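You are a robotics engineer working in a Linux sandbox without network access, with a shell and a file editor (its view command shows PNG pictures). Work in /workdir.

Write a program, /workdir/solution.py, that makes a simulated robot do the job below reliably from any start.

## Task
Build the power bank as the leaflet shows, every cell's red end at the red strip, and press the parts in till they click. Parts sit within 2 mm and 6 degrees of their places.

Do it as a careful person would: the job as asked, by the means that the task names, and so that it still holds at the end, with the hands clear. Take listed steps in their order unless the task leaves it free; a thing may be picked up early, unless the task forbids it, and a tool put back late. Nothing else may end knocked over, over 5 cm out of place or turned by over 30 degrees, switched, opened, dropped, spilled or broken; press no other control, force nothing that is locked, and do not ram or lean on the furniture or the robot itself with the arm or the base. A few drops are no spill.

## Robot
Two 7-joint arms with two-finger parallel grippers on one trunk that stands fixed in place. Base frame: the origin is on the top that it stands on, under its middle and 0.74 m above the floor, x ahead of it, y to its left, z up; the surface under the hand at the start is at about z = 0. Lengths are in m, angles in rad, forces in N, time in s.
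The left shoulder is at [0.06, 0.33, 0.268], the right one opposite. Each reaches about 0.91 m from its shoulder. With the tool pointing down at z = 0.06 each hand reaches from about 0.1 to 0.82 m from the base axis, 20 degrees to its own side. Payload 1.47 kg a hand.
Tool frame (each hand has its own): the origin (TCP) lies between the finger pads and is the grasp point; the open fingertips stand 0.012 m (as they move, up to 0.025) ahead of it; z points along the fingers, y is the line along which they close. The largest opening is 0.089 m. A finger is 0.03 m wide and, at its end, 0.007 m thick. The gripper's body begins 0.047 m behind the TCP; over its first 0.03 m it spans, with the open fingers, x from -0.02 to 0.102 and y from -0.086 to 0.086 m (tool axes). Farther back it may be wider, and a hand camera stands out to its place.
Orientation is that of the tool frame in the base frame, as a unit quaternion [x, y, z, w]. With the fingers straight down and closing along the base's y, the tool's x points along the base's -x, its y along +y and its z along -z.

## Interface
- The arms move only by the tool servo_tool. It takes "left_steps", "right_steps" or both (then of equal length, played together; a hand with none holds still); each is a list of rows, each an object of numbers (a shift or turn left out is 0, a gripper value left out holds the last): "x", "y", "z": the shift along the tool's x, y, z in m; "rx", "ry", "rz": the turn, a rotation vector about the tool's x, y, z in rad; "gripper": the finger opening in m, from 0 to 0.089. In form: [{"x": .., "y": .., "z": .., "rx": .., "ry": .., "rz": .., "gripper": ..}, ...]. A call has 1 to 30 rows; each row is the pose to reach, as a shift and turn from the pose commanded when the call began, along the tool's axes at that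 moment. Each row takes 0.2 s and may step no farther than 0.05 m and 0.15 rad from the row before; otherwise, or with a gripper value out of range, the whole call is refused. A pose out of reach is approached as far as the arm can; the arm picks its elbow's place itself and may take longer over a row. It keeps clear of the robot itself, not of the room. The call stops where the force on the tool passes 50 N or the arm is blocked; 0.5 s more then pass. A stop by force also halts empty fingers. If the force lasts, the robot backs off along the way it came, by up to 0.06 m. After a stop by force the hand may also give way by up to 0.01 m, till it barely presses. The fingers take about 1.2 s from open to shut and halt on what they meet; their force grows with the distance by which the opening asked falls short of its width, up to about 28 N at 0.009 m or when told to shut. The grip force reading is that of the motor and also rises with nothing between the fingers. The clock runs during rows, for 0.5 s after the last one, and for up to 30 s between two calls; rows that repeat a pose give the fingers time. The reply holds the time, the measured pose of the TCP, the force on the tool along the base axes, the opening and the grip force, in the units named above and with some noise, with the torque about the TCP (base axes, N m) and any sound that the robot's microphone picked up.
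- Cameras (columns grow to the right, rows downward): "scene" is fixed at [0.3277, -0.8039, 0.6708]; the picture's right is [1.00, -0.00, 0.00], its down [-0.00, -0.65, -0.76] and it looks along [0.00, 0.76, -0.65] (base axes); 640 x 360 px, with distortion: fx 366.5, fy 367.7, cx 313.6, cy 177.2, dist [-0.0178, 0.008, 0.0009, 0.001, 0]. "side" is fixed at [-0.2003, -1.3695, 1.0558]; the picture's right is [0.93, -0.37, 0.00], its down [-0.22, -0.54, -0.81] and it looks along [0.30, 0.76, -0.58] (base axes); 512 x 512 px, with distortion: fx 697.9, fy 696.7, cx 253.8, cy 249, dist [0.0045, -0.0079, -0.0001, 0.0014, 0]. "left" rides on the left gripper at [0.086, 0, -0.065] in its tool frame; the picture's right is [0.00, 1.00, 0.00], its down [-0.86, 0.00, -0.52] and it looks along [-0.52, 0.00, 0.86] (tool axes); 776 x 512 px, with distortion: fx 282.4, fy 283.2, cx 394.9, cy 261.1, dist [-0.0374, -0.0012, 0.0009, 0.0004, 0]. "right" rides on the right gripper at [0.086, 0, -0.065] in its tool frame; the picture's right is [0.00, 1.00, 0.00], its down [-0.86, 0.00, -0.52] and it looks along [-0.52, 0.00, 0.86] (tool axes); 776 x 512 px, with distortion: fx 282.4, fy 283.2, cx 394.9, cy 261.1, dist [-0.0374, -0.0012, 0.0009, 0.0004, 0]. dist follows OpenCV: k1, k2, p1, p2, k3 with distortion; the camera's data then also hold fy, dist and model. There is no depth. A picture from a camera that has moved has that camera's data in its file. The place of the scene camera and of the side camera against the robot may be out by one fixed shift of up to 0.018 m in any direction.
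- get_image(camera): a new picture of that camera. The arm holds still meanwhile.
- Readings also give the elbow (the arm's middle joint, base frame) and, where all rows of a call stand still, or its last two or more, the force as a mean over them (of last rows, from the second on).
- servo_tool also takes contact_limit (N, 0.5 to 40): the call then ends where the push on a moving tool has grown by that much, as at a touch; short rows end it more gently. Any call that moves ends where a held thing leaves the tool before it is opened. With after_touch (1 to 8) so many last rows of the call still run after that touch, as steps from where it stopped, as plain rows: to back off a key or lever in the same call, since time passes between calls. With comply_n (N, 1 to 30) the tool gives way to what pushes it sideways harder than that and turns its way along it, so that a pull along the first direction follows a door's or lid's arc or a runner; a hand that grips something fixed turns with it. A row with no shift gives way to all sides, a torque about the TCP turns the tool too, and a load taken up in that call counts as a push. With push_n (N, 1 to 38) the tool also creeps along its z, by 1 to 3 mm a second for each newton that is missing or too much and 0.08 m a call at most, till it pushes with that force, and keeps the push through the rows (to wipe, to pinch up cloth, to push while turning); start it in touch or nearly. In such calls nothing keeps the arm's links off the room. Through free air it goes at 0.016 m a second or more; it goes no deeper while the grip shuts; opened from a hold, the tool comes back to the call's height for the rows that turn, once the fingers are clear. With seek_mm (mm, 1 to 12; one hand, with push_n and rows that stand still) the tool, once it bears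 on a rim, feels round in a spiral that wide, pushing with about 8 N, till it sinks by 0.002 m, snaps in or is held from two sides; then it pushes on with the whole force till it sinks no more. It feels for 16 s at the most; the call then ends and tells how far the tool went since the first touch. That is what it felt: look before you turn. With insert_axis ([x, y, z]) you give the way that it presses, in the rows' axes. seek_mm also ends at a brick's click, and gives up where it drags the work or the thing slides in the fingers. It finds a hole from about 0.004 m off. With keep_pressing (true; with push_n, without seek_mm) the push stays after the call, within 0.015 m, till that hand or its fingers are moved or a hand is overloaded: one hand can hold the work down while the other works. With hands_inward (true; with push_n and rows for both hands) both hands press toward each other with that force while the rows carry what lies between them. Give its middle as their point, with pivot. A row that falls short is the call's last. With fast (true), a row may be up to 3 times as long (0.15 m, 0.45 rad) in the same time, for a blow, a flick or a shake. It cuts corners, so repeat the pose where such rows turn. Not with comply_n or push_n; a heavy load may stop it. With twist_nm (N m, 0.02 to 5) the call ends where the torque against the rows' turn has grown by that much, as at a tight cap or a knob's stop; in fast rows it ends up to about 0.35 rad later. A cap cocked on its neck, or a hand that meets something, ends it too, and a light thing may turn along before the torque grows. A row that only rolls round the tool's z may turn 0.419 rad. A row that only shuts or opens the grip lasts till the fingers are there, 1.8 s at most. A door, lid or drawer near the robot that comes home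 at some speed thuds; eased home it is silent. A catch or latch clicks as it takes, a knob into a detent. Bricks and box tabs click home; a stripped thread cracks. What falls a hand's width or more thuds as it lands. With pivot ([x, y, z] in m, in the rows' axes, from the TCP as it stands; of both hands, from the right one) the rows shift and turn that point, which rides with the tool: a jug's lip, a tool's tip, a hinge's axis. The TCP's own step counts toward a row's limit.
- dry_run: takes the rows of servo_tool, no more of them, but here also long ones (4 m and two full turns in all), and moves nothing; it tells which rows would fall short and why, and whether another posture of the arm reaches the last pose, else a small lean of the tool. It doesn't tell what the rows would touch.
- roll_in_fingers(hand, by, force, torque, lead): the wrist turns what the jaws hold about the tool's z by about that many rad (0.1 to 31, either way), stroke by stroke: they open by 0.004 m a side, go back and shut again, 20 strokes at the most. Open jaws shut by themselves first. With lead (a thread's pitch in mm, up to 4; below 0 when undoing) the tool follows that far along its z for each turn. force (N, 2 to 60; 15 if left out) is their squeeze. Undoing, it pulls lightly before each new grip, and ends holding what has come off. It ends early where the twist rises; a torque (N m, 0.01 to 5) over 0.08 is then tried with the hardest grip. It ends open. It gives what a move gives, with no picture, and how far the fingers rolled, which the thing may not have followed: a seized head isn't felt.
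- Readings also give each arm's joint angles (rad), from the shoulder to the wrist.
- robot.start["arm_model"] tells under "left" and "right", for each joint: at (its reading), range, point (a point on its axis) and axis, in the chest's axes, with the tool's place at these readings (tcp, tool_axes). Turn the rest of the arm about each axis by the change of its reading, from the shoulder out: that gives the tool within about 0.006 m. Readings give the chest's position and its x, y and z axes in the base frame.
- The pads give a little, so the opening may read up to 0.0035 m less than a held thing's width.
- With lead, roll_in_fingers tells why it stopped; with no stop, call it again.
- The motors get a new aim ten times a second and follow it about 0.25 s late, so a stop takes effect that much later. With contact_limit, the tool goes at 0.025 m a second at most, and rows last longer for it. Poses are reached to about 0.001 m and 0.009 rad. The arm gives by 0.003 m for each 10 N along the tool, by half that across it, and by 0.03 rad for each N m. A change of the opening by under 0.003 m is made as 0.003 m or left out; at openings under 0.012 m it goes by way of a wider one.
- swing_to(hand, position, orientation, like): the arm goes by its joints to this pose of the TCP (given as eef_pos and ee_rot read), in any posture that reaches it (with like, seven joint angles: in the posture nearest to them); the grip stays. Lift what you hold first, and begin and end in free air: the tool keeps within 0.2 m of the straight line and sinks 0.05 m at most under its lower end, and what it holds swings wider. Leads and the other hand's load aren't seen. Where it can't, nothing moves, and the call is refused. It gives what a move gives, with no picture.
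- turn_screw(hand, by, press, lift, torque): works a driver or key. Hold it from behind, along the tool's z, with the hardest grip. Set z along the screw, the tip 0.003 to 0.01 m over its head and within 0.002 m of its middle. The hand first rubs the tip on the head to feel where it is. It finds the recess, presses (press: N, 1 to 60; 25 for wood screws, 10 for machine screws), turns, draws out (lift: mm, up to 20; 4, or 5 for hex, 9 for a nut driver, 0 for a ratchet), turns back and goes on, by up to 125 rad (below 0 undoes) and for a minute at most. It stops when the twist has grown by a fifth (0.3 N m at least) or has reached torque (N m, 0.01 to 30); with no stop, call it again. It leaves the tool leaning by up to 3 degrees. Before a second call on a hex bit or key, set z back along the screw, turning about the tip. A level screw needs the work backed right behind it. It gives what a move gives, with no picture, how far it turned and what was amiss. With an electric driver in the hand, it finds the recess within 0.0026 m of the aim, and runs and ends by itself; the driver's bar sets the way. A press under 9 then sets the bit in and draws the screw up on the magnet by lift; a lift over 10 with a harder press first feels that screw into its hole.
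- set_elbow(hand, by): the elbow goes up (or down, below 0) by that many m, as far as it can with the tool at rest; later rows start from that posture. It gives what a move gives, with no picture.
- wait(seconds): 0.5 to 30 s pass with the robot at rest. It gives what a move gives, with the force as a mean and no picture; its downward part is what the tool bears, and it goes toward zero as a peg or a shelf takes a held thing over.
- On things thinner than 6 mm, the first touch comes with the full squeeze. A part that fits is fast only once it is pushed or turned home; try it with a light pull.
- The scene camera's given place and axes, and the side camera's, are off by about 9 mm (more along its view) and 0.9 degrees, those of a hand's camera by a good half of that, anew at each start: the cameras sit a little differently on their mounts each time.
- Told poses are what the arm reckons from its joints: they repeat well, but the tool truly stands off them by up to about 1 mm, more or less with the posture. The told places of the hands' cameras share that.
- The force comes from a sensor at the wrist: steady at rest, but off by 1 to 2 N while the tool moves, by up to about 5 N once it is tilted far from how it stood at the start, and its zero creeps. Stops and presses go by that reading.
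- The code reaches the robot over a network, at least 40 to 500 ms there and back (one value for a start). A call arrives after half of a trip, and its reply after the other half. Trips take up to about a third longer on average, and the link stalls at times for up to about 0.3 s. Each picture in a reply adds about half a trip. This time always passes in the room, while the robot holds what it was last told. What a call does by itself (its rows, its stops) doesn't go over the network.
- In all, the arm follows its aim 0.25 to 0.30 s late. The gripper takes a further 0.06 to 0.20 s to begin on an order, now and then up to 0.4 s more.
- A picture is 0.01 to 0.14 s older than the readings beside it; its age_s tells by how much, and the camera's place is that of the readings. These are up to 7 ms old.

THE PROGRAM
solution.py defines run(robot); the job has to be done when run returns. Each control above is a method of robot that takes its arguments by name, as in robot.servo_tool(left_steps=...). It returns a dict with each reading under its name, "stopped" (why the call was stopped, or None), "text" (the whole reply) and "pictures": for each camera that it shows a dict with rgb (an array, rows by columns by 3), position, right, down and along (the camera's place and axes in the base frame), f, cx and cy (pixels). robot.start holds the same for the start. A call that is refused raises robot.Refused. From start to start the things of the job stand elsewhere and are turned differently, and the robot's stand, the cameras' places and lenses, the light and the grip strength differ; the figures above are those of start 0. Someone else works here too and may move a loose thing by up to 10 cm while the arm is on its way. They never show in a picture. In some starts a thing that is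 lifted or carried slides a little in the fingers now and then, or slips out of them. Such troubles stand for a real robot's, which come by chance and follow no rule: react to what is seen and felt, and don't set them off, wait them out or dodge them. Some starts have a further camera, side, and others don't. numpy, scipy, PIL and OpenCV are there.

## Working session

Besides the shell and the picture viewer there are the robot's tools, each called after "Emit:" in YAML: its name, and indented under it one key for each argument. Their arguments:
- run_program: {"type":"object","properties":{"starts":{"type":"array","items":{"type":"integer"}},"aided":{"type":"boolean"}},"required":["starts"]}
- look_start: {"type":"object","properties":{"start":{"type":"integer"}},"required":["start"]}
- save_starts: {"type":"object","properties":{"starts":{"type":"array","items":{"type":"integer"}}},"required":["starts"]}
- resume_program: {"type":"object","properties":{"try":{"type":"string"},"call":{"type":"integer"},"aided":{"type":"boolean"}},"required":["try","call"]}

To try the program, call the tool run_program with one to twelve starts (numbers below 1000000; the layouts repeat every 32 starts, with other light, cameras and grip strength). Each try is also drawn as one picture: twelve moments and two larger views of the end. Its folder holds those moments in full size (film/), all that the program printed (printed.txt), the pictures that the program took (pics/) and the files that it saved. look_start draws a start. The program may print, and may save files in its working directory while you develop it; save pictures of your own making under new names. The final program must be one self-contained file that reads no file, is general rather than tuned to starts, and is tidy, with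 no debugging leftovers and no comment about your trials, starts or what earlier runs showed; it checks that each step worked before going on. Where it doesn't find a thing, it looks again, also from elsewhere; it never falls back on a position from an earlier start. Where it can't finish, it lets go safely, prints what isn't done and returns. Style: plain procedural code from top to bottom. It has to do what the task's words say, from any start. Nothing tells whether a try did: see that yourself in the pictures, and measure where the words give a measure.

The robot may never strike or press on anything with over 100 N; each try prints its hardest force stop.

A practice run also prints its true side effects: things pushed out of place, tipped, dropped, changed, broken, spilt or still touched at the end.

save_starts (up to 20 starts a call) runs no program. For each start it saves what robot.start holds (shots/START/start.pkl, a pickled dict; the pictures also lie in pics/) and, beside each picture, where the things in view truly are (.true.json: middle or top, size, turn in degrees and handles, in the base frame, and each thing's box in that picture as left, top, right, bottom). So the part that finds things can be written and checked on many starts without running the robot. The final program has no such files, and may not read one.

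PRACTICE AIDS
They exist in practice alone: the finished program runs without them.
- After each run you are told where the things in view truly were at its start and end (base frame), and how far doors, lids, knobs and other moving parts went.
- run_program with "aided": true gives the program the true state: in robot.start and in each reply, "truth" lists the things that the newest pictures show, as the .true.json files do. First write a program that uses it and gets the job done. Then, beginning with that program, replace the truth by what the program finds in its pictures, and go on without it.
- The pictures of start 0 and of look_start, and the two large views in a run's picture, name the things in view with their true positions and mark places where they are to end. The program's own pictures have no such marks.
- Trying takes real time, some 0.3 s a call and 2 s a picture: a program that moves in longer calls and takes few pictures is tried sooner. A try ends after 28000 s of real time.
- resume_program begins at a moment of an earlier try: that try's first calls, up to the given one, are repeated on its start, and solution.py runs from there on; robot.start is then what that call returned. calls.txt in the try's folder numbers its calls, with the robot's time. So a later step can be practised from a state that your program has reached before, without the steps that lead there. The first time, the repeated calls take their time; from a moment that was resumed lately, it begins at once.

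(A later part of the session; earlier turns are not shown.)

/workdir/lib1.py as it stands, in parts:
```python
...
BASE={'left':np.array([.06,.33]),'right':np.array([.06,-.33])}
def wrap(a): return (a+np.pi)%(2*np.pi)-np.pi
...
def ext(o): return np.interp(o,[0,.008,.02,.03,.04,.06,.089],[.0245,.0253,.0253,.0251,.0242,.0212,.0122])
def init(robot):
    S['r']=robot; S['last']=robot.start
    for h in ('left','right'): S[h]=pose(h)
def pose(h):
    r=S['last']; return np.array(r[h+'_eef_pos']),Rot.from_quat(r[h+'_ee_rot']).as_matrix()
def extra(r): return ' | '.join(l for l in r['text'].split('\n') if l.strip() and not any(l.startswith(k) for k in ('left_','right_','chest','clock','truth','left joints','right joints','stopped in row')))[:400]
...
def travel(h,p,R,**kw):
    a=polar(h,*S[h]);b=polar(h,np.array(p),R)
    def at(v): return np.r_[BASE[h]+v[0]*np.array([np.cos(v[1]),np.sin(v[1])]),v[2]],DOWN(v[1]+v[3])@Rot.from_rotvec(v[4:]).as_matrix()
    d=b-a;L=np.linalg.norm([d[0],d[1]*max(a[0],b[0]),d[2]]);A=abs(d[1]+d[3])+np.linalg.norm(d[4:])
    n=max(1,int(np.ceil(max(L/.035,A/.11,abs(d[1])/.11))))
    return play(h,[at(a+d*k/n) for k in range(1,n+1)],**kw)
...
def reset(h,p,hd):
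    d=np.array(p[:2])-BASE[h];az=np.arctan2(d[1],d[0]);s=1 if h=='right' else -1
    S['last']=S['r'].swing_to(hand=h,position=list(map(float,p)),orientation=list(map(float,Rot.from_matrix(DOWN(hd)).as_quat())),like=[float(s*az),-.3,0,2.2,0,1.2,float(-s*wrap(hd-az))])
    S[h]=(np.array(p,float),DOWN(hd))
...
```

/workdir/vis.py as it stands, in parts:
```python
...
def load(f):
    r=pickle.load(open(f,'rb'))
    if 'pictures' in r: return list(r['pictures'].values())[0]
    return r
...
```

View /workdir/v/m1.png

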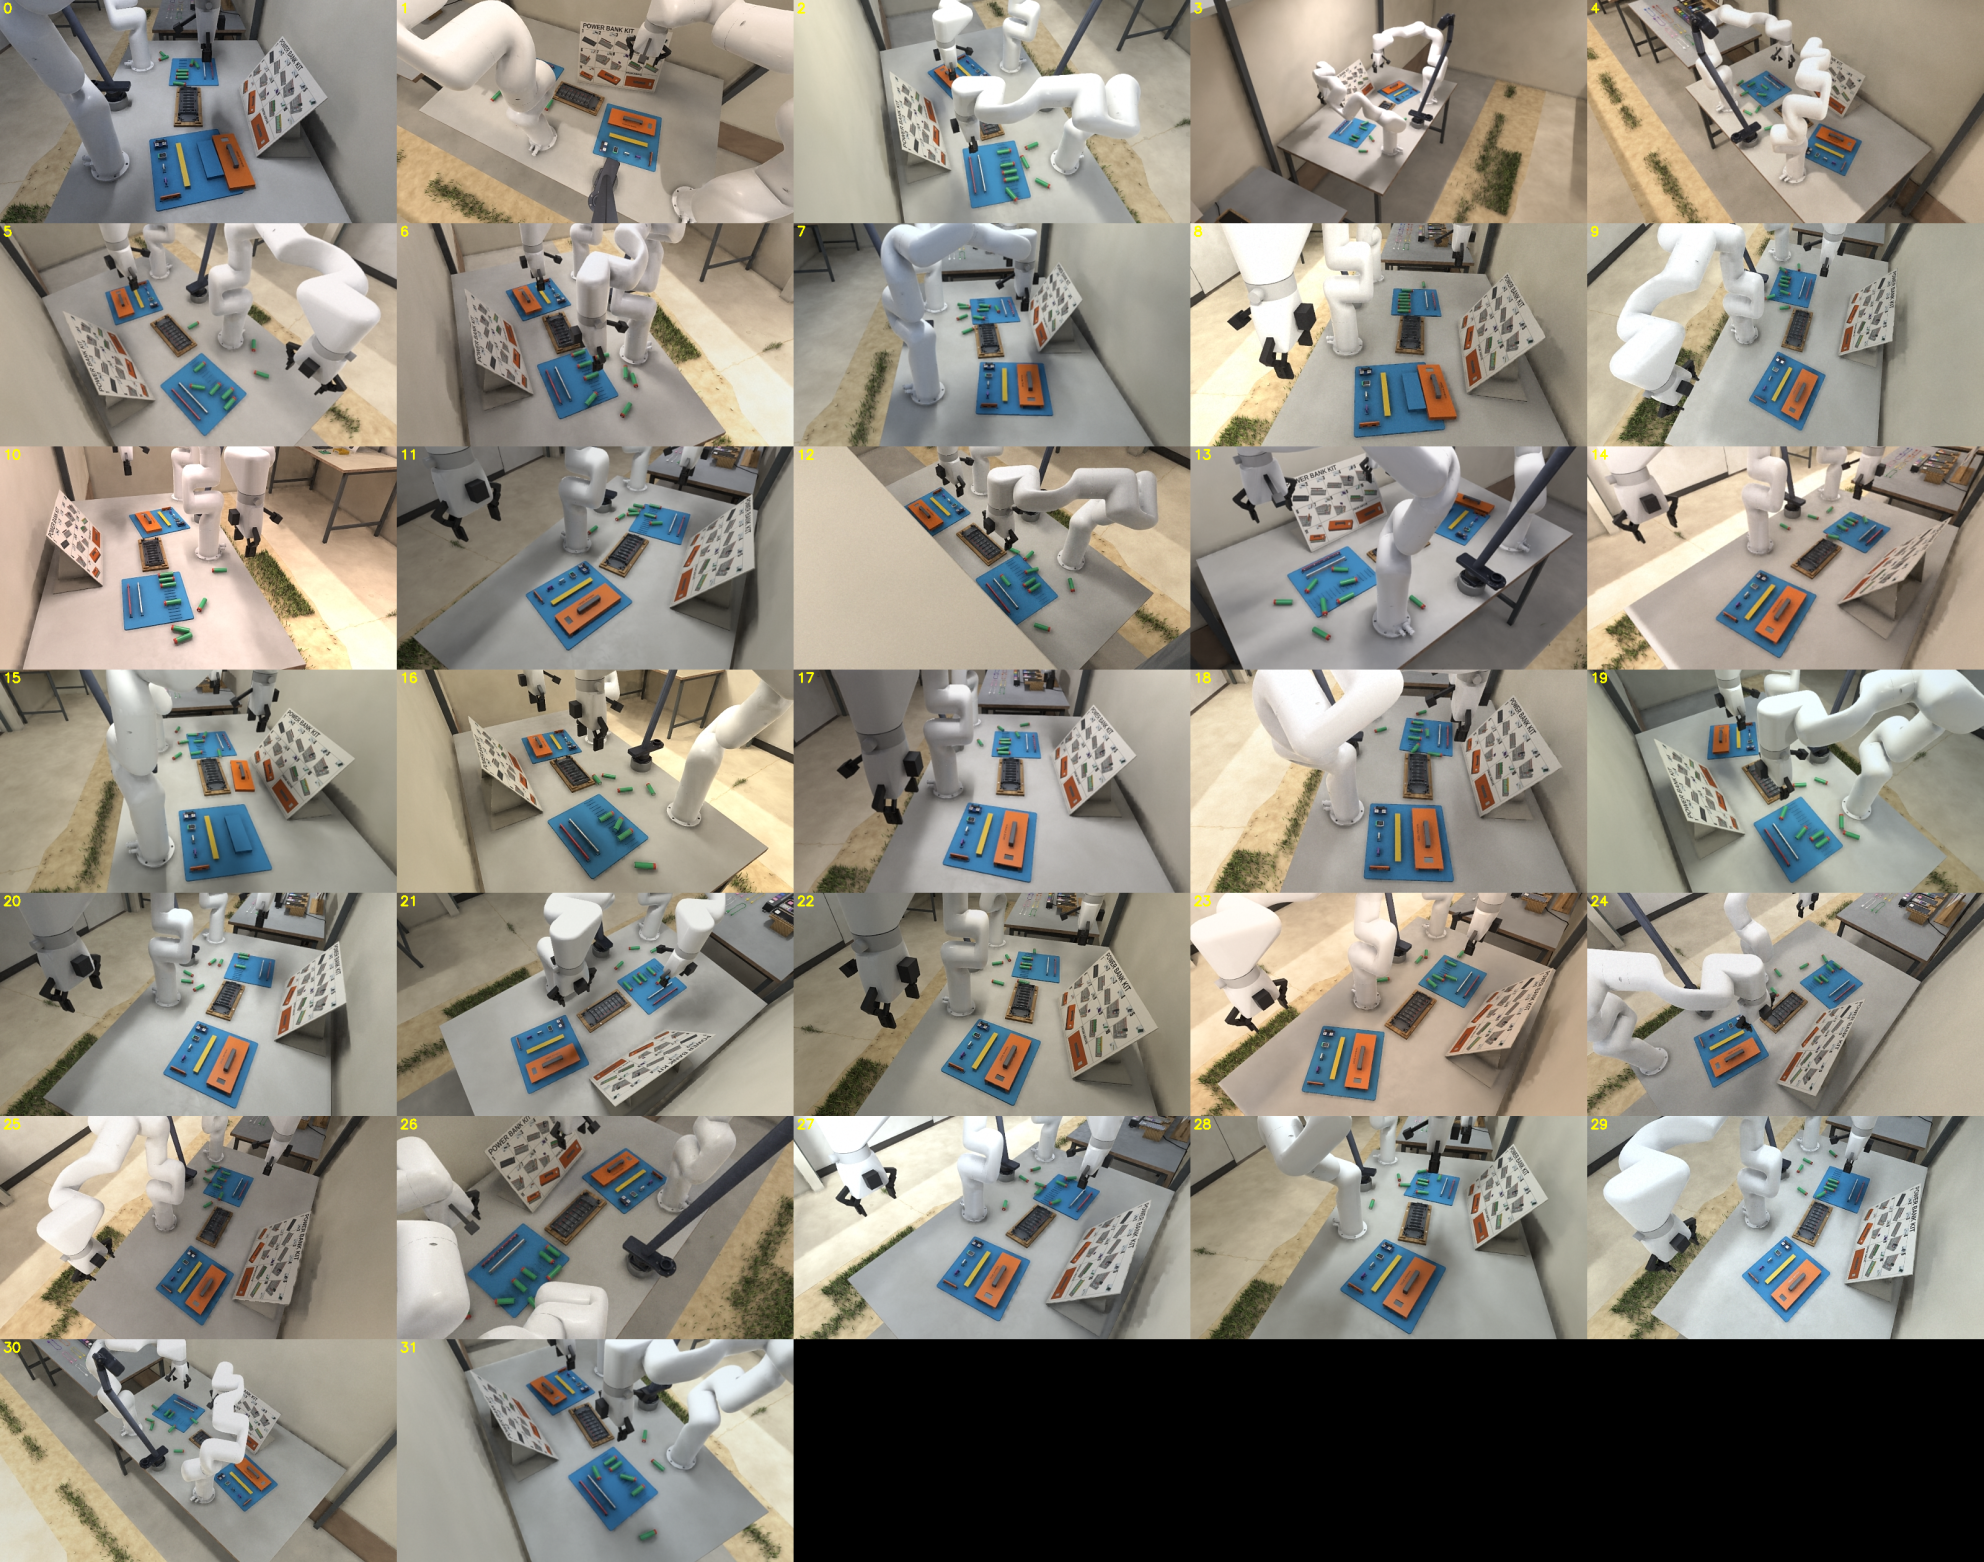

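```bash
cd /workdir && cat > kin.py <<'E'
import numpy as np,pickle
from scipy.spatial.transform import Rotation as Rot
from scipy.optimize import least_squares
np.set_printoptions(precision=2,suppress=True,linewidth=200)
st=pickle.load(open('shots/7/start.pkl','rb'))
def chain(h,q,st=st):
    m=st['arm_model'][h];R=np.eye(3);t=np.zeros(3);pts=[];ax=[]
    for j,a in zip(m['joints'],q):
        p=np.array(j['point']);w=np.array(j['axis']);w=w/np.linalg.norm(w);pts.append(R@p+t);ax.append(R@w)
        Q=Rot.from_rotvec(w*(a-j['at'])).as_matrix();t=t+R@(p-Q@p);R=R@Q
    c=np.array(st['chest position'])
    return R@m['tcp']+t+c,R@np.array(m['tool_axes']).T,np.array(pts)+c,np.array(ax)
def DOWN(h): return Rot.from_euler('z',h).as_matrix()@np.diag([1.,-1,-1])
if __name__=='__main__':
    print(st['arm_model']['right'])
    h='right';rg=np.array([j['range'] for j in st['arm_model'][h]['joints']])
    for r in (.12,.14,.16,.2,.3,.45):
      print('r',r);q=np.array([0,.3,0,2.8,0,.3,0.])
      for q5 in np.arange(0,3.1,.5):
        def f(x):
            p,R,_,_=chain(h,np.insert(x,4,q5));return np.r_[(p-[.06+r,-.33,.035])*5,Rot.from_matrix(R@DOWN(0).T).as_rotvec()]
        S=[]
        for k in range(14):
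            s=least_squares(f,np.random.uniform(np.delete(rg[:,0],4),np.delete(rg[:,1],4))*[.5,1,1,1,1,1],max_nfev=40)
            if s.cost<1e-9:
                x=(np.insert(s.x,4,q5)+np.pi)%(2*np.pi)-np.pi; x[3]=(x[3]+1)%(2*np.pi)-1
                if abs(x[2])<1.7 and x[3]>0.5 and all(np.abs(x-y).max()>.02 for y in S): S.append(x)
        for x in S: print('  ',x,'margin %.2f'%np.minimum(x-rg[:,0],rg[:,1]-x)[:6].min(),'elbow',chain(h,x)[2][3]-[.06,-.33,0])
E
python kin.py
```

```text
{'at': [0.64228, -0.11659, -0.1412, 2.1005, -0.01798, 1.15663, -2.63231], 'range': [[-3.05433, 3.05433], [-2.02458, 2.05949], [-3.05433, 3.05433], [-0.05236, 3.15905], [-3.05433, 3.05433], [-1.65806, 3.10669], [-3.05433, 3.05433]], 'point': [[0.06, -0.33, 0.0], [0.06, -0.33, 0.0], [0.0327, -0.3504, 0.291], [0.0785, -0.3254, 0.2971], [0.3801, -0.1586, 0.2302], [0.3801, -0.1586, 0.2302], [0.4465, -0.1215, 0.1332]], 'axis': [[0.0, 0.0, 1.0], [-0.599, 0.8008, 0.0], [-0.0932, -0.0697, 0.9932], [-0.4812, 0.8765, 0.0164], [0.7993, 0.4463, -0.4023], [-0.4876, 0.8731, -0.0001], [0.0001, -0.0001, -1.0]], 'slides': [False, False, False, False, False, False, False], 'tcp': [0.4465, -0.1215, -0.0166], 'tool_axes': [[-1.0, 0.0, -0.0001], [0.0, 1.0, -0.0001], [0.0001, -0.0001, -1.0]]}Traceback (most recent call last):
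  File "/workdir/kin.py", line 16, in <module>
    h='right';rg=np.array([j['range'] for j in st['arm_model'][h]['joints']])
                                               ~~~~~~~~~~~~~~~~~~^^^^^^^^^^
KeyError: 'joints'
```

```bash
cd /workdir && python - <<'E'
s=open('kin.py').read()
s=s.replace("""    for j,a in zip(m['joints'],q):
        p=np.array(j['point']);w=np.array(j['axis']);""","""    for p,w,a0,a in zip(np.array(m['point']),np.array(m['axis']),m['at'],q):
        """).replace("a-j['at']","a-a0").replace("[j['range'] for j in st['arm_model'][h]['joints']]","st['arm_model'][h]['range']").replace("    print(st['arm_model']['right'])\n","")
open('kin.py','w').write(s)
E
python kin.py
```

```text
r 0.12
   [-3.14 -0.14  0.    4.13  0.   -0.85 -3.14] margin -0.98 elbow [-0.01  0.    0.57]
   [-1.97  2.96  0.9   2.99  0.5  -2.85 -2.38] margin -1.19 elbow [ 0.03 -0.03 -0.03]
   [-2.1  -0.41 -1.31  4.11  0.5  -0.92  2.58] margin -0.95 elbow [0.01 0.12 0.54]
   [ 1.08  0.89  1.57  4.05  1.   -1.17  2.11] margin -0.90 elbow [0.06 0.23 0.45]
   [-1.62  2.72  1.07  3.1   1.   -2.7  -1.7 ] margin -1.04 elbow [ 0.04 -0.1  -0.01]
   [-2.12 -1.55 -1.65  4.02  1.5  -1.62  1.89] margin -0.86 elbow [0.11 0.28 0.27]
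   [ 1.77 -2.03 -1.66  3.19  1.5  -2.03 -1.32] margin -0.37 elbow [ 0.1  -0.24  0.13]
   [-1.37  2.03  1.48  3.19  1.5  -2.03 -1.32] margin -0.38 elbow [ 0.1  -0.24  0.13]
   [ 1.02  1.55  1.49  4.02  1.5  -1.62  1.89] margin -0.86 elbow [0.11 0.28 0.27]
   [ 1.61 -0.92 -1.15  3.14  2.   -0.92 -1.54] margin 0.02 elbow [ 0.06 -0.22  0.46]
   [ 0.95  2.2   1.39  4.04  2.   -2.07  2.02] margin -0.88 elbow [0.09 0.22 0.09]
   [ 0.79  2.63  1.09  4.1   2.5  -2.33  2.43] margin -0.94 elbow [0.05 0.12 0.  ]
   [ 1.15 -0.42 -0.8   3.02  2.5  -0.51 -2.17] margin 0.14 elbow [-0.   -0.09  0.55]
   [ 0.26  2.85  0.33  4.13  3.   -2.43  2.98] margin -0.97 elbow [ 0.03  0.03 -0.03]
r 0.14
   [ 0.   -1.29 -0.    3.43  0.    1.    0.  ] margin -0.27 elbow [-0.27 -0.    0.4 ]
   [-0.   -2.63 -0.    3.66  0.    2.12  0.  ] margin -0.61 elbow [-0.19 -0.    0.04]
   [-3.14 -0.21  0.    4.2   0.   -0.85 -3.14] margin -1.04 elbow [0.01 0.   0.57]
   [-2.23 -0.43 -1.16  4.18  0.5  -0.92  2.61] margin -1.02 elbow [0.03 0.11 0.54]
   [ 0.49 -2.51  0.78  3.66  0.5   2.09  0.08] margin -0.50 elbow [-0.2  -0.06  0.05]
   [-0.04 -1.27  0.44  3.41  0.5   1.03 -0.17] margin -0.25 elbow [-0.27  0.03  0.4 ]
   [-1.68  2.99  1.23  2.92  0.5  -2.84 -2.42] margin -1.18 elbow [ 0.05 -0.03 -0.02]
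   [ 0.7  -2.21  1.29  3.67  1.    1.99  0.14] margin -0.51 elbow [-0.22 -0.12  0.1 ]
   [-0.17 -1.32  0.94  3.38  1.    1.19 -0.37] margin -0.22 elbow [-0.27  0.09  0.37]
   [-1.52  2.75  1.23  3.03  1.   -2.7  -1.77] margin -1.04 elbow [ 0.05 -0.09 -0.01]
   [-1.35  2.03  1.51  3.12  1.5  -2.03 -1.38] margin -0.37 elbow [ 0.11 -0.24  0.14]
   [ 1.79 -2.03 -1.63  3.11  1.5  -2.03 -1.38] margin -0.37 elbow [ 0.11 -0.24  0.14]
   [-2.13 -1.53 -1.64  4.09  1.5  -1.61  1.96] margin -0.93 elbow [0.11 0.28 0.28]
   [ 0.73 -1.82  1.64  3.67  1.5   1.82  0.18] margin -0.51 elbow [-0.25 -0.15  0.19]
   [ 2.78  1.77 -1.6   3.33  1.5   1.76 -0.55] margin -0.17 elbow [-0.25  0.15  0.21]
   [ 1.01  1.53  1.5   4.09  1.5  -1.61  1.96] margin -0.93 elbow [0.11 0.28 0.28]
   [ 1.62 -0.84 -1.21  3.06  2.   -0.87 -1.62] margin 0.10 elbow [ 0.06 -0.2   0.48]
   [ 2.97  2.27 -0.96  3.36  2.    2.38 -0.44] margin -0.21 elbow [-0.19  0.08  0.06]
   [-2.5   1.41 -1.17  3.67  2.    1.63  0.16] margin -0.51 elbow [-0.26 -0.14  0.29]
   [ 0.93  2.18  1.35  4.11  2.   -2.06  2.08] margin -0.95 elbow [0.1  0.22 0.09]
   [ 3.13  2.31 -0.48  3.41  2.5   2.53 -0.22] margin -0.25 elbow [-0.19  0.03  0.04]
   [-2.7   1.09 -0.74  3.66  2.5   1.5   0.1 ] margin -0.50 elbow [-0.27 -0.09  0.37]
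   [ 1.25 -0.36 -0.94  2.95  2.5  -0.5  -2.23] margin 0.21 elbow [ 0.02 -0.08  0.55]
   [ 0.43 -0.16 -0.36  2.88  3.   -0.41 -2.94] margin 0.05 elbow [ 0.01 -0.02  0.57]
   [ 0.22  2.79  0.28  4.2   3.   -2.41  2.99] margin -1.04 elbow [ 0.05  0.03 -0.02]
   [-3.03  0.94 -0.17  3.66  3.    1.45  0.02] margin -0.50 elbow [-0.27 -0.02  0.4 ]
r 0.16
   [-0.   -2.91 -0.    3.75  0.    2.3   0.  ] margin -0.88 elbow [-0.12  0.   -0.  ]
   [ 0.   -0.91 -0.    3.34  0.    0.72  0.  ] margin -0.18 elbow [-0.2  -0.    0.49]
   [ 3.14 -3.11 -0.    2.81  0.   -2.85 -3.14] margin -1.19 elbow [ 0.06 -0.   -0.02]
   [-2.34 -0.46 -1.04  4.25  0.5  -0.92  2.64] margin -1.09 elbow [0.04 0.11 0.54]
   [-0.12 -0.92  0.43  3.32  0.5   0.76 -0.23] margin -0.16 elbow [-0.2   0.05  0.48]
   [-1.35  2.99  1.59  2.85  0.5  -2.82 -2.46] margin -1.16 elbow [ 0.06 -0.03 -0.02]
   [ 0.86 -2.71  1.09  3.75  0.5   2.26  0.14] margin -0.69 elbow [-0.13 -0.08  0.01]
   [-0.36 -1.03  0.93  3.28  1.    0.96 -0.49] margin -0.12 elbow [-0.21  0.12  0.45]
   [ 1.01 -2.32  1.46  3.77  1.    2.1   0.27] margin -0.61 elbow [-0.16 -0.16  0.07]
   [-2.13  2.32 -1.68  3.77  1.    2.1   0.27] margin -0.61 elbow [-0.16 -0.16  0.07]
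   [-2.15 -0.89 -1.43  4.2   1.   -1.16  2.22] margin -1.04 elbow [0.08 0.22 0.46]
   [-1.33  2.02  1.55  3.04  1.5  -2.01 -1.44] margin -0.35 elbow [ 0.11 -0.24  0.14]
   [-0.63 -1.71  1.51  3.23  1.5   1.71 -0.72] margin -0.07 elbow [-0.2   0.21  0.23]
   [ 0.99  1.52  1.51  4.16  1.5  -1.6   2.01] margin -1.00 elbow [0.12 0.27 0.28]
   [ 1.   -1.8   1.65  3.78  1.5   1.8   0.35] margin -0.62 elbow [-0.2  -0.21  0.2 ]
   [-2.14  1.8  -1.49  3.78  1.5   1.8   0.35] margin -0.62 elbow [-0.2  -0.21  0.2 ]
   [ 2.51  1.71 -1.63  3.23  1.5   1.71 -0.72] margin -0.07 elbow [-0.2   0.21  0.23]
   [ 1.81 -2.02 -1.59  3.04  1.5  -2.01 -1.44] margin -0.35 elbow [ 0.11 -0.24  0.14]
   [-2.15 -1.52 -1.63  4.16  1.5  -1.59  2.01] margin -1.00 elbow [0.12 0.27 0.28]
   [ 0.91  2.15  1.31  4.18  2.   -2.05  2.13] margin -1.02 elbow [0.11 0.22 0.1 ]
   [-2.24  1.23 -1.28  3.77  2.    1.46  0.3 ] margin -0.61 elbow [-0.21 -0.19  0.35]
   [ 2.74  2.46 -1.01  3.26  2.    2.52 -0.57] margin -0.40 elbow [-0.13  0.1   0.02]
   [ 1.66 -0.79 -1.28  2.99  2.   -0.84 -1.68] margin 0.17 elbow [ 0.07 -0.19  0.49]
   [ 3.03  2.56 -0.48  3.31  2.5   2.71 -0.3 ] margin -0.50 elbow [-0.12  0.04 -0.  ]
   [ 1.39 -0.32 -1.12  2.88  2.5  -0.5  -2.27] margin 0.28 elbow [ 0.03 -0.08  0.55]
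   [ 0.68  2.56  0.94  4.23  2.5  -2.31  2.51] margin -1.08 elbow [0.08 0.12 0.01]
   [-2.46  0.8  -0.91  3.76  2.5   1.25  0.18] margin -0.60 elbow [-0.21 -0.11  0.45]
   [-2.95  0.57 -0.24  3.75  3.    1.17  0.04] margin -0.59 elbow [-0.2  -0.03  0.49]
   [ 0.65 -0.1  -0.58  2.82  3.   -0.42 -2.95] margin 0.05 elbow [ 0.03 -0.02  0.56]
   [ 3.13  2.55 -0.1   3.34  3.    2.75 -0.06] margin -0.49 elbow [-0.12  0.01 -0.  ]
   [ 0.19  2.74  0.25  4.27  3.   -2.4   3.  ] margin -1.11 elbow [ 0.06  0.03 -0.02]
r 0.2
   [ 0.   -0.55 -0.    3.19  0.    0.5   0.  ] margin -0.03 elbow [-0.11 -0.    0.55]
   [0.   3.11 0.   3.89 0.   2.42 0.  ] margin -1.06 elbow [-0.04  0.   -0.03]
   [-3.14 -0.38 -0.    4.41  0.   -0.88 -3.14] margin -1.25 elbow [0.06 0.   0.56]
   [-2.49 -0.53 -0.87  4.39  0.5  -0.94  2.69] margin -1.23 elbow [0.07 0.1  0.54]
   [-0.26 -0.57  0.48  3.17  0.5   0.54 -0.29] margin -0.01 elbow [-0.11  0.05  0.54]
   [ 1.54 -2.8   1.7   3.9   0.5   2.36  0.21] margin -0.77 elbow [-0.05 -0.09 -0.01]
   [-1.74  2.37 -1.46  3.92  1.    2.17  0.4 ] margin -0.76 elbow [-0.08 -0.19  0.05]
   [ 1.95 -2.72 -1.48  2.81  1.   -2.63 -1.92] margin -0.98 elbow [ 0.09 -0.1   0.  ]
   [ 1.4  -2.37  1.68  3.92  1.    2.17  0.4 ] margin -0.76 elbow [-0.08 -0.19  0.06]
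   [-2.24 -0.92 -1.33  4.34  1.   -1.16  2.3 ] margin -1.18 elbow [0.1  0.21 0.46]
   [-0.63 -0.75  1.02  3.12  1.    0.76 -0.61] margin 0.04 elbow [-0.12  0.14  0.5 ]
   [ 1.86 -1.96 -1.54  2.89  1.5  -1.96 -1.55] margin -0.30 elbow [ 0.13 -0.24  0.16]
   [ 2.2   1.62 -1.65  3.06  1.5   1.62 -0.86] margin 0.09 elbow [-0.13  0.27  0.26]
   [-1.83  1.76 -1.47  3.94  1.5   1.77  0.5 ] margin -0.78 elbow [-0.12 -0.26  0.21]
   [ 1.31 -1.76  1.67  3.94  1.5   1.77  0.5 ] margin -0.78 elbow [-0.12 -0.26  0.21]
   [-0.94 -1.62  1.5   3.06  1.5   1.62 -0.86] margin 0.09 elbow [-0.13  0.27  0.26]
   [-1.28  1.96  1.6   2.89  1.5  -1.96 -1.55] margin -0.30 elbow [ 0.13 -0.24  0.16]
   [ 1.25 -1.1   1.7   3.93  2.    1.32  0.44] margin -0.77 elbow [-0.13 -0.23  0.4 ]
   [ 0.85  2.11  1.26  4.33  2.   -2.02  2.22] margin -1.17 elbow [0.12 0.22 0.11]
   [ 2.37  2.61 -1.2   3.1   2.    2.6  -0.7 ] margin -0.55 elbow [-0.06  0.13  0.01]
   [-1.89  1.1  -1.44  3.93  2.    1.33  0.44] margin -0.77 elbow [-0.13 -0.23  0.4 ]
   [ 1.77 -0.75 -1.43  2.84  2.   -0.84 -1.78] margin 0.32 elbow [ 0.09 -0.18  0.49]
   [ 0.61  2.49  0.85  4.38  2.5  -2.27  2.57] margin -1.22 elbow [0.1  0.12 0.01]
   [ 1.73 -0.3  -1.5   2.74  2.5  -0.52 -2.33] margin 0.42 elbow [ 0.06 -0.07  0.55]
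   [-2.01  0.57 -1.28  3.91  2.5   1.05  0.26] margin -0.75 elbow [-0.12 -0.13  0.51]
   [ 2.8   2.8  -0.61  3.16  2.5   2.81 -0.38] margin -0.74 elbow [-0.05  0.05 -0.02]
   [ 0.16  2.65  0.21  4.41  3.   -2.36  3.01] margin -1.25 elbow [ 0.09  0.03 -0.01]
   [ 3.08  2.81 -0.12  3.19  3.    2.86 -0.08] margin -0.75 elbow [-0.04  0.01 -0.03]
r 0.3
   [ 0.   -0.12 -0.    2.85  0.    0.41  0.  ] margin 0.30 elbow [ 0.02 -0.    0.57]
   [ 0.    2.79  0.    4.23  0.    2.41 -0.  ] margin -1.07 elbow [ 0.05  0.   -0.02]
   [-3.14 -0.64 -0.    4.77  0.   -0.99 -3.14] margin -1.61 elbow [0.13 0.   0.53]
   [-1.02 -0.24  1.13  2.83  0.5   0.46 -0.35] margin 0.33 elbow [0.02 0.07 0.56]
   [ 2.65 -2.73 -0.63  2.35  0.5  -2.63 -2.6 ] margin -0.97 elbow [ 0.15 -0.05  0.02]
   [-2.71 -0.74 -0.66  4.75  0.5  -1.05  2.79] margin -1.60 elbow [0.14 0.1  0.51]
   [ 1.85  0.58 -1.67  2.78  1.    0.7  -0.71] margin 0.38 elbow [0.01 0.16 0.52]
   [-1.29 -0.58  1.48  2.78  1.    0.7  -0.71] margin 0.38 elbow [0.01 0.16 0.52]
   [ 2.25 -2.51 -1.14  2.43  1.   -2.45 -2.1 ] margin -0.80 elbow [ 0.16 -0.12  0.04]
   [ 2.02 -1.81 -1.48  2.5   1.5  -1.82 -1.78] margin -0.16 elbow [ 0.17 -0.24  0.2 ]
   [ 1.75 -1.7   1.68  4.29  1.5   1.72  0.59] margin -1.13 elbow [-0.   -0.29  0.23]
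   [-1.4   1.7  -1.47  4.28  1.5   1.72  0.59] margin -1.13 elbow [-0.   -0.29  0.23]
   [-1.13  1.81  1.66  2.5   1.5  -1.82 -1.78] margin -0.16 elbow [ 0.17 -0.24  0.2 ]
   [ 1.77  1.51 -1.62  2.72  1.5   1.53 -0.95] margin 0.44 elbow [-0.    0.3   0.29]
   [-2.35 -1.5  -1.57  4.7   1.5  -1.57  2.35] margin -1.54 elbow [0.17 0.24 0.29]
   [-1.47 -2.56  1.44  2.76  2.    2.5  -0.8 ] margin -0.54 elbow [0.04 0.17 0.03]
   [ 1.67  2.56 -1.7   2.76  2.    2.5  -0.8 ] margin -0.50 elbow [0.04 0.17 0.03]
   [-1.09  0.83  1.42  2.46  2.   -0.94 -1.98] margin 0.70 elbow [ 0.15 -0.17  0.46]
   [ 0.71  1.97  1.19  4.71  2.   -1.92  2.43] margin -1.55 elbow [0.17 0.21 0.14]
   [ 1.76 -1.06  1.45  4.27  2.    1.26  0.53] margin -1.11 elbow [-0.   -0.26  0.42]
   [-1.38  1.06 -1.69  4.27  2.    1.26  0.53] margin -1.11 elbow [-0.   -0.26  0.42]
   [-1.55 -2.93  1.44  2.82  2.5   2.78 -0.45] margin -0.90 elbow [ 0.05  0.07 -0.02]
   [ 0.47  2.29  0.74  4.75  2.5  -2.14  2.69] margin -1.59 elbow [0.16 0.12 0.05]
   [-0.8   0.43  1.    2.37  2.5  -0.63 -2.45] margin 0.55 elbow [ 0.14 -0.08  0.52]
   [ 1.96 -0.57  1.17  4.25  2.5   0.97  0.33] margin -1.09 elbow [ 0.01 -0.15  0.53]
   [-0.21  0.29  0.26  2.32  3.   -0.55 -2.99] margin 0.05 elbow [ 0.13 -0.02  0.53]
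   [-1.6  -3.1   1.51  2.85  3.    2.85 -0.1 ] margin -1.08 elbow [ 0.05  0.01 -0.02]
   [ 1.54  3.1  -1.64  2.85  3.    2.85 -0.1 ] margin -1.04 elbow [ 0.05  0.01 -0.02]
r 0.45
   [ 0.    2.44  0.    4.76  0.    2.23 -0.  ] margin -1.60 elbow [0.15 0.   0.01]
   [-0.    0.28  0.    2.32  0.    0.54  0.  ] margin 0.84 elbow [ 0.13 -0.    0.54]
   [ 0.8   0.4  -0.78  2.3   0.5   0.61 -0.36] margin 0.86 elbow [0.13 0.08 0.52]
   [-0.49  2.34 -0.58  4.77  0.5   2.17  0.23] margin -1.61 elbow [ 0.15 -0.11  0.03]
   [ 1.2   0.76 -1.22  2.24  1.    0.88 -0.69] margin 0.92 elbow [0.13 0.18 0.47]
   [-0.82  2.05 -1.06  4.79  1.    1.97  0.42] margin -1.63 elbow [ 0.13 -0.21  0.11]
   [ 2.51 -2.15 -1.01  1.75  1.   -2.14 -2.36] margin -0.48 elbow [ 0.24 -0.12  0.13]
   [ 1.33  1.48 -1.57  2.2   1.5   1.52 -0.87] margin 0.58 elbow [0.12 0.27 0.29]
   [-0.81  1.67  1.67  1.8   1.5  -1.69 -2.16] margin -0.04 elbow [ 0.24 -0.18  0.25]
   [-0.96  1.63 -1.47  4.8   1.5   1.66  0.51] margin -1.65 elbow [ 0.12 -0.27  0.24]
   [ 2.33 -1.67 -1.47  1.8   1.5  -1.69 -2.16] margin -0.04 elbow [ 0.24 -0.18  0.25]
   [ 2.18 -1.63  1.67  4.8   1.5   1.66  0.51] margin -1.65 elbow [ 0.12 -0.27  0.24]
   [-1.81 -1.48  1.57  2.2   1.5   1.52 -0.87] margin 0.54 elbow [0.12 0.27 0.29]
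   [-0.74  1.1   1.22  1.77  2.   -1.17 -2.28] margin 0.49 elbow [ 0.23 -0.15  0.39]
   [ 2.23 -1.18  1.27  4.8   2.    1.33  0.46] margin -1.64 elbow [ 0.12 -0.24  0.39]
   [-1.96 -2.26  1.19  2.23  2.    2.23 -0.76] margin -0.23 elbow [0.14 0.2  0.1 ]
   [-0.46  0.79  0.72  1.7   2.5  -0.9  -2.62] margin 0.55 elbow [ 0.23 -0.07  0.45]
   [-2.35 -2.65  0.76  2.29  2.5   2.56 -0.46] margin -0.62 elbow [0.15 0.1  0.03]
   [ 2.48 -0.82  0.81  4.78  2.5   1.09  0.29] margin -1.62 elbow [ 0.13 -0.15  0.49]
   [ 2.97 -0.64  0.2   4.76  3.    0.99  0.07] margin -1.60 elbow [ 0.13 -0.03  0.53]
   [-2.95 -2.78  0.18  2.32  3.    2.67 -0.1 ] margin -0.76 elbow [0.15 0.02 0.01]
   [-0.11  0.69  0.16  1.66  3.   -0.81 -3.02] margin 0.05 elbow [ 0.23 -0.02  0.46]
```

```bash
cd /workdir && cat > body.py <<'E'
def q(h): return np.round(S['last'][h+'_joint angles'],2).tolist()
def at(h,r,az,z): return np.r_[BASE[h]+r*np.array([np.cos(az),np.sin(az)]),z]
def swing(h,p,hd,s):
    d=np.array(p[:2])-BASE[h];az=np.arctan2(d[1],d[0]);m=np.array([1,1,1,1,1,1,1]) if h=='right' else np.array([-1,1,-1,1,-1,1,-1])
    like=m*np.array([az-.8*s,.4,s,2.2,2.5*s,-.6,wrap(-2.45*s-(hd-az))])
    try:
        S['last']=S['r'].swing_to(hand=h,position=list(map(float,p)),orientation=list(map(float,Rot.from_matrix(DOWN(hd)).as_quat())),like=list(map(float,like)))
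    except S['r'].Refused as e: print('refused',e);return
    S[h]=(np.array(p,float),DOWN(hd));print('swing',np.round(like,2).tolist(),q(h),S['last']['clock'],extra(S['last']))
def dry(h,poses,g):
    p0,R0=S[h]
    rows=[dict(zip(('x','y','z','rx','ry','rz','gripper'),map(float,np.r_[R0.T@(p-p0),Rot.from_matrix(R0.T@R).as_rotvec(),g]))) for p,R in poses]
    return S['r'].dry_run(**{h+'_steps':rows})['text']
def run(robot):
    init(robot);h='right'
    reset('left',[.25,.55,.3],1.0)
    swing(h,at(h,.33,0,.3),0,1)
    for r,az,z,rel in [(.33,0,.12,0),(.45,.3,.12,-1),(.45,.9,.12,-1.5),(.25,.5,.12,-1.5),(.18,0,.12,-1.5),(.25,-.8,.12,-1),(.5,-.7,.12,0),(.3,0,.12,0),(.3,0,.12,0),(.3,0,.12,-.1)]:
        travel(h,at(h,r,az,z),DOWN(az+rel));print((r,az,z,rel),q(h),np.round(S['last'][h+'_elbow'],2).tolist(),(pose(h)[0]-at(h,r,az,z))*1000)
    for g in (.016,.028,.05,.076):
      for rel in (0,-.5,-1.05,-1.57,-2.1):
        travel(h,at(h,.22,0,.12),DOWN(rel),grip=g)
        rs=np.arange(.2,.085,-.005)
        t=dry(h,[(at(h,r,0,.034),DOWN(rel)) for r in rs],g)
        import re
        m=re.search(r'row (\d+)',t)
        print(g,rel,q(h),'first bad r',rs[int(m.group(1))-1] if m else None,t[t.find('('):][:150])
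    travel(h,at(h,.33,0,.3),DOWN(0))
    swing(h,at(h,.33,0,.3),0,-1)
    reset(h,at(h,.33,0,.3),0);print(q(h))
'''
E
sed -i '$d' body.py; cat lib1.py body.py > solution.py
```

```text
(no output)
```

Emit:
run_program:
  starts: [7]

```text
start 7: the program ran to its end; ended at 92 s after 55 calls; force stops 0; side effects: none; picture: runs/013_start7/film.png
truly, at the start (base frame, m): red contact strip middle [0.476, 0.271, 0.013], turned -90.0 degrees; white contact strip middle [0.436, 0.271, 0.013], turned -90.0 degrees; orange port plate middle [0.281, -0.428, 0.014], turned -98.0 degrees; white torch lens middle [0.288, -0.323, 0.014], turned -98.0 degrees; purple key panel middle [0.281, -0.374, 0.014], turned -98.0 degrees; green round cell middle [0.212, 0.328, 0.009], turned 63.0 degrees; green round cell middle [0.222, 0.299, 0.011], turned -98.0 degrees; green round cell middle [0.334, 0.295, 0.016], turned -109.0 degrees; green round cell middle [0.397, 0.253, 0.013], turned -172.0 degrees; green round cell middle [0.318, 0.253, 0.014], turned 90.0 degrees; green round cell middle [0.292, 0.173, 0.015], turned -116.0 degrees; green round cell middle [0.203, 0.197, 0.009], turned 123.0 degrees; green round cell middle [0.228, 0.065, 0.009], turned -59.0 degrees; blue socket board middle [0.303, -0.219, 0.02], turned -98.0 degrees; charge display middle [0.295, -0.273, 0.014], turned -98.0 degrees; yellow cell bar middle [0.352, -0.327, 0.016], turned -98.0 degrees
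truly, at the end (base frame, m): red contact strip middle [0.476, 0.271, 0.013], turned -90.0 degrees; white contact strip middle [0.436, 0.271, 0.013], turned -90.0 degrees; orange port plate middle [0.281, -0.428, 0.014], turned -98.0 degrees; white torch lens middle [0.288, -0.323, 0.014], turned -98.0 degrees; purple key panel middle [0.281, -0.374, 0.014], turned -98.0 degrees; green round cell middle [0.212, 0.328, 0.009], turned 63.0 degrees; green round cell middle [0.222, 0.299, 0.011], turned -98.0 degrees; green round cell middle [0.334, 0.295, 0.016], turned -109.0 degrees; green round cell middle [0.397, 0.253, 0.013], turned -172.0 degrees; green round cell middle [0.318, 0.253, 0.014], turned 90.0 degrees; green round cell middle [0.292, 0.173, 0.015], turned -116.0 degrees; green round cell middle [0.203, 0.197, 0.009], turned 123.0 degrees; green round cell middle [0.228, 0.065, 0.009], turned -59.0 degrees; blue socket board middle [0.303, -0.219, 0.02], turned -98.0 degrees; charge display middle [0.295, -0.273, 0.014], turned -98.0 degrees; yellow cell bar middle [0.352, -0.327, 0.016], turned -98.0 degrees
ose from here)
0.028 -2.1 [-1.92, 0.36, 2.14, 2.58, 2.72, -0.81, -0.49] first bad r 0.13499999999999995 (row 14: the arm would meet the robot's body; short by 0.004 m and 0.0 rad; no clear posture reaches the last pose from here)
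0.05 0 [-1.49, 0.92, 1.97, 2.68, 2.22, -1.15, -1.96] first bad r 0.15999999999999998 (row 9: the arm would meet the robot's body; short by 0.005 m and 0.0 rad; no clear posture reaches the last pose from here)
0.05 -0.5 [-1.56, 0.76, 1.98, 2.65, 2.32, -1.04, -1.58] first bad r 0.15999999999999998 (row 9: the arm would meet the robot's body; short by 0.004 m and 0.0 rad; no clear posture reaches the last pose from here)
0.05 -1.05 [-1.66, 0.61, 2.02, 2.62, 2.45, -0.94, -1.2] first bad r 0.15999999999999998 (row 9: the arm would meet the robot's body; short by 0.005 m and 0.0 rad; no clear posture reaches the last pose from here)
0.05 -1.57 [-1.78, 0.47, 2.07, 2.6, 2.58, -0.86, -0.84] first bad r 0.15999999999999998 (row 9: the arm would meet the robot's body; short by 0.005 m and 0.0 rad; no clear posture reaches the last pose from here)
0.05 -2.1 [-1.92, 0.36, 2.14, 2.58, 2.71, -0.81, -0.48] first bad r 0.13999999999999996 (row 13: the arm would meet the robot's body; short by 0.005 m and 0.0 rad; no clear posture reaches the last pose from here)
0.076 0 [-1.48, 0.92, 1.97, 2.68, 2.22, -1.15, -1.95] first bad r 0.15999999999999998 (row 9: the arm would meet the robot's body; short by 0.005 m and 0.0 rad; no clear posture reaches the last pose from here)
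0.076 -0.5 [-1.56, 0.77, 1.99, 2.65, 2.32, -1.05, -1.57] first bad r 0.16499999999999998 (row 8: the arm would meet the robot's body; short by 0.004 m and 0.0 rad; no clear posture reaches the last pose from here)
0.076 -1.05 [-1.65, 0.61, 2.02, 2.63, 2.44, -0.94, -1.18] first bad r 0.15999999999999998 (row 9: the arm would meet the robot's body; short by 0.005 m and 0.0 rad; no clear posture reaches the last pose from here)
0.076 -1.57 [-1.78, 0.47, 2.07, 2.6, 2.58, -0.86, -0.85] first bad r 0.15999999999999998 (row 9: the arm would meet the robot's body; short by 0.004 m and 0.0 rad; no clear posture reaches the last pose from here)
0.076 -2.1 [-1.92, 0.36, 2.14, 2.58, 2.71, -0.81, -0.48] first bad r 0.14499999999999996 (row 12: the arm would meet the robot's body; short by 0.004 m and 0.0 rad; no clear posture reaches the last pose from here)
swing [0.8, 0.4, -1.0, 2.2, -2.5, -0.6, 2.45] [1.43, 0.19, -1.6, 1.83, -2.94, -1.33, 2.92] 87.4 
[0.0, -0.51, 0.0, 2.31, -0.0, 1.34, 0.0]
```

```bash
cd /workdir && head -16 runs/013_start7/printed.txt | cut -c1-250
```

```text
swing [-0.8, 0.4, 1.0, 2.2, 2.5, -0.6, -2.45] [-1.41, 0.34, 1.72, 1.84, 2.8, -1.36, -2.75] 8.4 
(0.33, 0, 0.12, 0) [-1.11, 0.56, 1.42, 2.21, 2.46, -0.96, -2.42] [0.18, -0.45, 0.51] [-0.4  0.  -0.5]
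(0.45, 0.3, 0.12, -1) [-0.32, 0.76, 1.0, 1.65, 2.44, -1.13, -1.57] [0.29, -0.36, 0.46] [ 0.1  0.  -0.3]
(0.45, 0.9, 0.12, -1.5) [0.27, 0.75, 0.99, 1.66, 2.45, -1.12, -1.08] [0.26, -0.23, 0.46] [ 0.2 -0.6  0.1]
(0.25, 0.5, 0.12, -1.5) [-1.31, 0.21, 1.93, 2.46, 2.87, -0.78, -1.31] [0.12, -0.36, 0.56] [-0.5  0.2 -0.2]
(0.18, 0, 0.12, -1.5) [-1.98, 0.55, 2.3, 2.73, 2.61, -0.87, -0.89] [0.05, -0.46, 0.54] [ 0.  -0.5  0.4]
(0.25, -0.8, 0.12, -1) [-2.27, 0.69, 1.86, 2.54, 2.34, -1.01, -1.18] [-0.02, -0.5, 0.5] [-0.1  0.2  0. ]
(0.5, -0.7, 0.12, 0) [-1.33, 1.16, 1.36, 1.4, 2.02, -1.45, -2.45] [0.18, -0.58, 0.38] [ 0.3  0.  -0.7]
(0.3, 0, 0.12, 0) [-1.25, 0.9, 1.72, 2.39, 2.15, -1.18, -2.06] [0.18, -0.53, 0.46] [-0.4  0.3  0.2]
(0.3, 0, 0.12, 0) [-1.25, 0.9, 1.72, 2.39, 2.15, -1.18, -2.06] [0.18, -0.53, 0.46] [ 0.2 -0.4  0.1]
(0.3, 0, 0.12, -0.1) [-1.25, 0.87, 1.71, 2.39, 2.17, -1.16, -1.98] [0.18, -0.52, 0.46] [ 0.1 -0.4 -0.1]
0.016 0 [-1.49, 0.91, 1.98, 2.68, 2.22, -1.15, -1.96] first bad r 0.14999999999999997 (row 11: the arm would meet the robot's body; short by 0.005 m and 0.0 rad; no clear posture reaches the last pose from here)
0.016 -0.5 [-1.56, 0.76, 1.99, 2.66, 2.32, -1.04, -1.58] first bad r 0.15999999999999998 (row 9: the arm would meet the robot's body; short by 0.005 m and 0.0 rad; no clear posture reaches the last pose from here)
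0.016 -1.05 [-1.66, 0.61, 2.02, 2.62, 2.45, -0.94, -1.2] first bad r 0.15999999999999998 (row 9: the arm would meet the robot's body; short by 0.005 m and 0.0 rad; no clear posture reaches the last pose from here)
0.016 -1.57 [-1.78, 0.47, 2.07, 2.6, 2.59, -0.86, -0.85] first bad r 0.13999999999999996 (row 13: the arm would meet the robot's body; short by 0.005 m and 0.0 rad; no clear posture reaches the last pose from here)
0.016 -2.1 [-1.94, 0.36, 2.15, 2.58, 2.72, -0.81, -0.49] first bad r 0.13499999999999995 (row 14: the arm would meet the robot's body; short by 0.004 m and 0.0 rad; no clear posture reaches the last pose from here)
```

```bash
cd /workdir && python - <<'E'
s=open('body.py').read()
s=s[:s.index('def run')]+'''
def run(robot):
    import re
    init(robot);h='right'
    reset('left',[.25,.55,.3],1.0)
    swing(h,at(h,.33,0,.3),0,1)
    for g in (.014,.03,.05,.076):
      for rel in (0,-.5,-1.05,-1.57,-2.1):
        travel(h,at(h,.22,0,.12),DOWN(rel),grip=g)
        o=''
        for tilt in (4,8,12,16,22,30):
            R=Rot.from_euler('y',tilt,degrees=True).as_matrix()@DOWN(rel)
            rs=np.arange(.18,.085,-.005)
            t=dry(h,[(at(h,r,0,.008)-R[:,2]*ext(g),R) for r in rs],g)
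            m=re.search(r'row (\\d+)',t)
            o+=' %d:%s%s'%(tilt,round(rs[int(m.group(1))-1]*1000+5) if m else 'all','' if 'body' in t else 'J'+''.join(re.findall(r'joint ([\\d, ]*) at',t)[:1]))
        print(g,rel,o)
'''
open('body.py','w').write(s)
E
cat lib1.py body.py > solution.py
```

```text
(no output)
```

Emit:
run_program:
  starts: [7]

```text
start 7: the program ran to its end; ended at 64 s after 142 calls; force stops 0; side effects: none; picture: runs/014_start7/film.png
truly, at the start (base frame, m): red contact strip middle [0.476, 0.271, 0.013], turned -90.0 degrees; white contact strip middle [0.436, 0.271, 0.013], turned -90.0 degrees; orange port plate middle [0.281, -0.428, 0.014], turned -98.0 degrees; white torch lens middle [0.288, -0.323, 0.014], turned -98.0 degrees; purple key panel middle [0.281, -0.374, 0.014], turned -98.0 degrees; green round cell middle [0.212, 0.328, 0.009], turned 63.0 degrees; green round cell middle [0.222, 0.299, 0.011], turned -98.0 degrees; green round cell middle [0.334, 0.295, 0.016], turned -109.0 degrees; green round cell middle [0.397, 0.253, 0.013], turned -172.0 degrees; green round cell middle [0.318, 0.253, 0.014], turned 90.0 degrees; green round cell middle [0.292, 0.173, 0.015], turned -116.0 degrees; green round cell middle [0.203, 0.197, 0.009], turned 123.0 degrees; green round cell middle [0.228, 0.065, 0.009], turned -59.0 degrees; blue socket board middle [0.303, -0.219, 0.02], turned -98.0 degrees; charge display middle [0.295, -0.273, 0.014], turned -98.0 degrees; yellow cell bar middle [0.352, -0.327, 0.016], turned -98.0 degrees
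truly, at the end (base frame, m): red contact strip middle [0.476, 0.271, 0.013], turned -90.0 degrees; white contact strip middle [0.436, 0.271, 0.013], turned -90.0 degrees; orange port plate middle [0.281, -0.428, 0.014], turned -98.0 degrees; white torch lens middle [0.288, -0.323, 0.014], turned -98.0 degrees; purple key panel middle [0.281, -0.374, 0.014], turned -98.0 degrees; green round cell middle [0.212, 0.328, 0.009], turned 63.0 degrees; green round cell middle [0.222, 0.299, 0.011], turned -98.0 degrees; green round cell middle [0.334, 0.295, 0.016], turned -109.0 degrees; green round cell middle [0.397, 0.253, 0.013], turned -172.0 degrees; green round cell middle [0.318, 0.253, 0.014], turned 90.0 degrees; green round cell middle [0.292, 0.173, 0.015], turned -116.0 degrees; green round cell middle [0.203, 0.197, 0.009], turned 123.0 degrees; green round cell middle [0.228, 0.065, 0.009], turned -59.0 degrees; blue socket board middle [0.303, -0.219, 0.02], turned -98.0 degrees; charge display middle [0.295, -0.273, 0.014], turned -98.0 degrees; yellow cell bar middle [0.352, -0.327, 0.016], turned -98.0 degrees
swing [-0.8, 0.4, 1.0, 2.2, 2.5, -0.6, -2.45] [-1.41, 0.34, 1.72, 1.84, 2.8, -1.36, -2.75] 8.4 
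0.014 0  4:160 8:140 12:120 16:95 22:allJ 30:allJ
0.014 -0.5  4:160 8:140 12:120 16:95 22:95 30:allJ
0.014 -1.05  4:155 8:135 12:120 16:115 22:105 30:95
0.014 -1.57  4:155 8:135 12:130 16:125 22:115 30:100
0.014 -2.1  4:155 8:135 12:120 16:115 22:105 30:95
0.03 0  4:160 8:140 12:120 16:100 22:allJ 30:allJ
0.03 -0.5  4:160 8:140 12:120 16:100 22:100 30:95
0.03 -1.05  4:160 8:140 12:125 16:115 22:105 30:105
0.03 -1.57  4:155 8:140 12:135 16:125 22:115 30:105
0.03 -2.1  4:155 8:140 12:120 16:115 22:105 30:105
0.05 0  4:160 8:140 12:120 16:100 22:allJ 30:allJ
0.05 -0.5  4:160 8:140 12:120 16:105 22:100 30:100
0.05 -1.05  4:160 8:135 12:125 16:120 22:115 30:110
0.05 -1.57  4:160 8:145 12:140 16:130 22:120 30:115
0.05 -2.1  4:155 8:135 12:125 16:120 22:115 30:110
0.076 0  4:155 8:125 12:110 16:100 22:allJ 30:allJ
0.076 -0.5  4:160 8:125 12:115 16:105 22:105 30:100
0.076 -1.05  4:155 8:135 12:130 16:125 22:125 30:125
0.076 -1.57  4:160 8:155 12:145 16:140 22:130 30:125
0.076 -2.1  4:155 8:135 12:130 16:125 22:125 30:125
```

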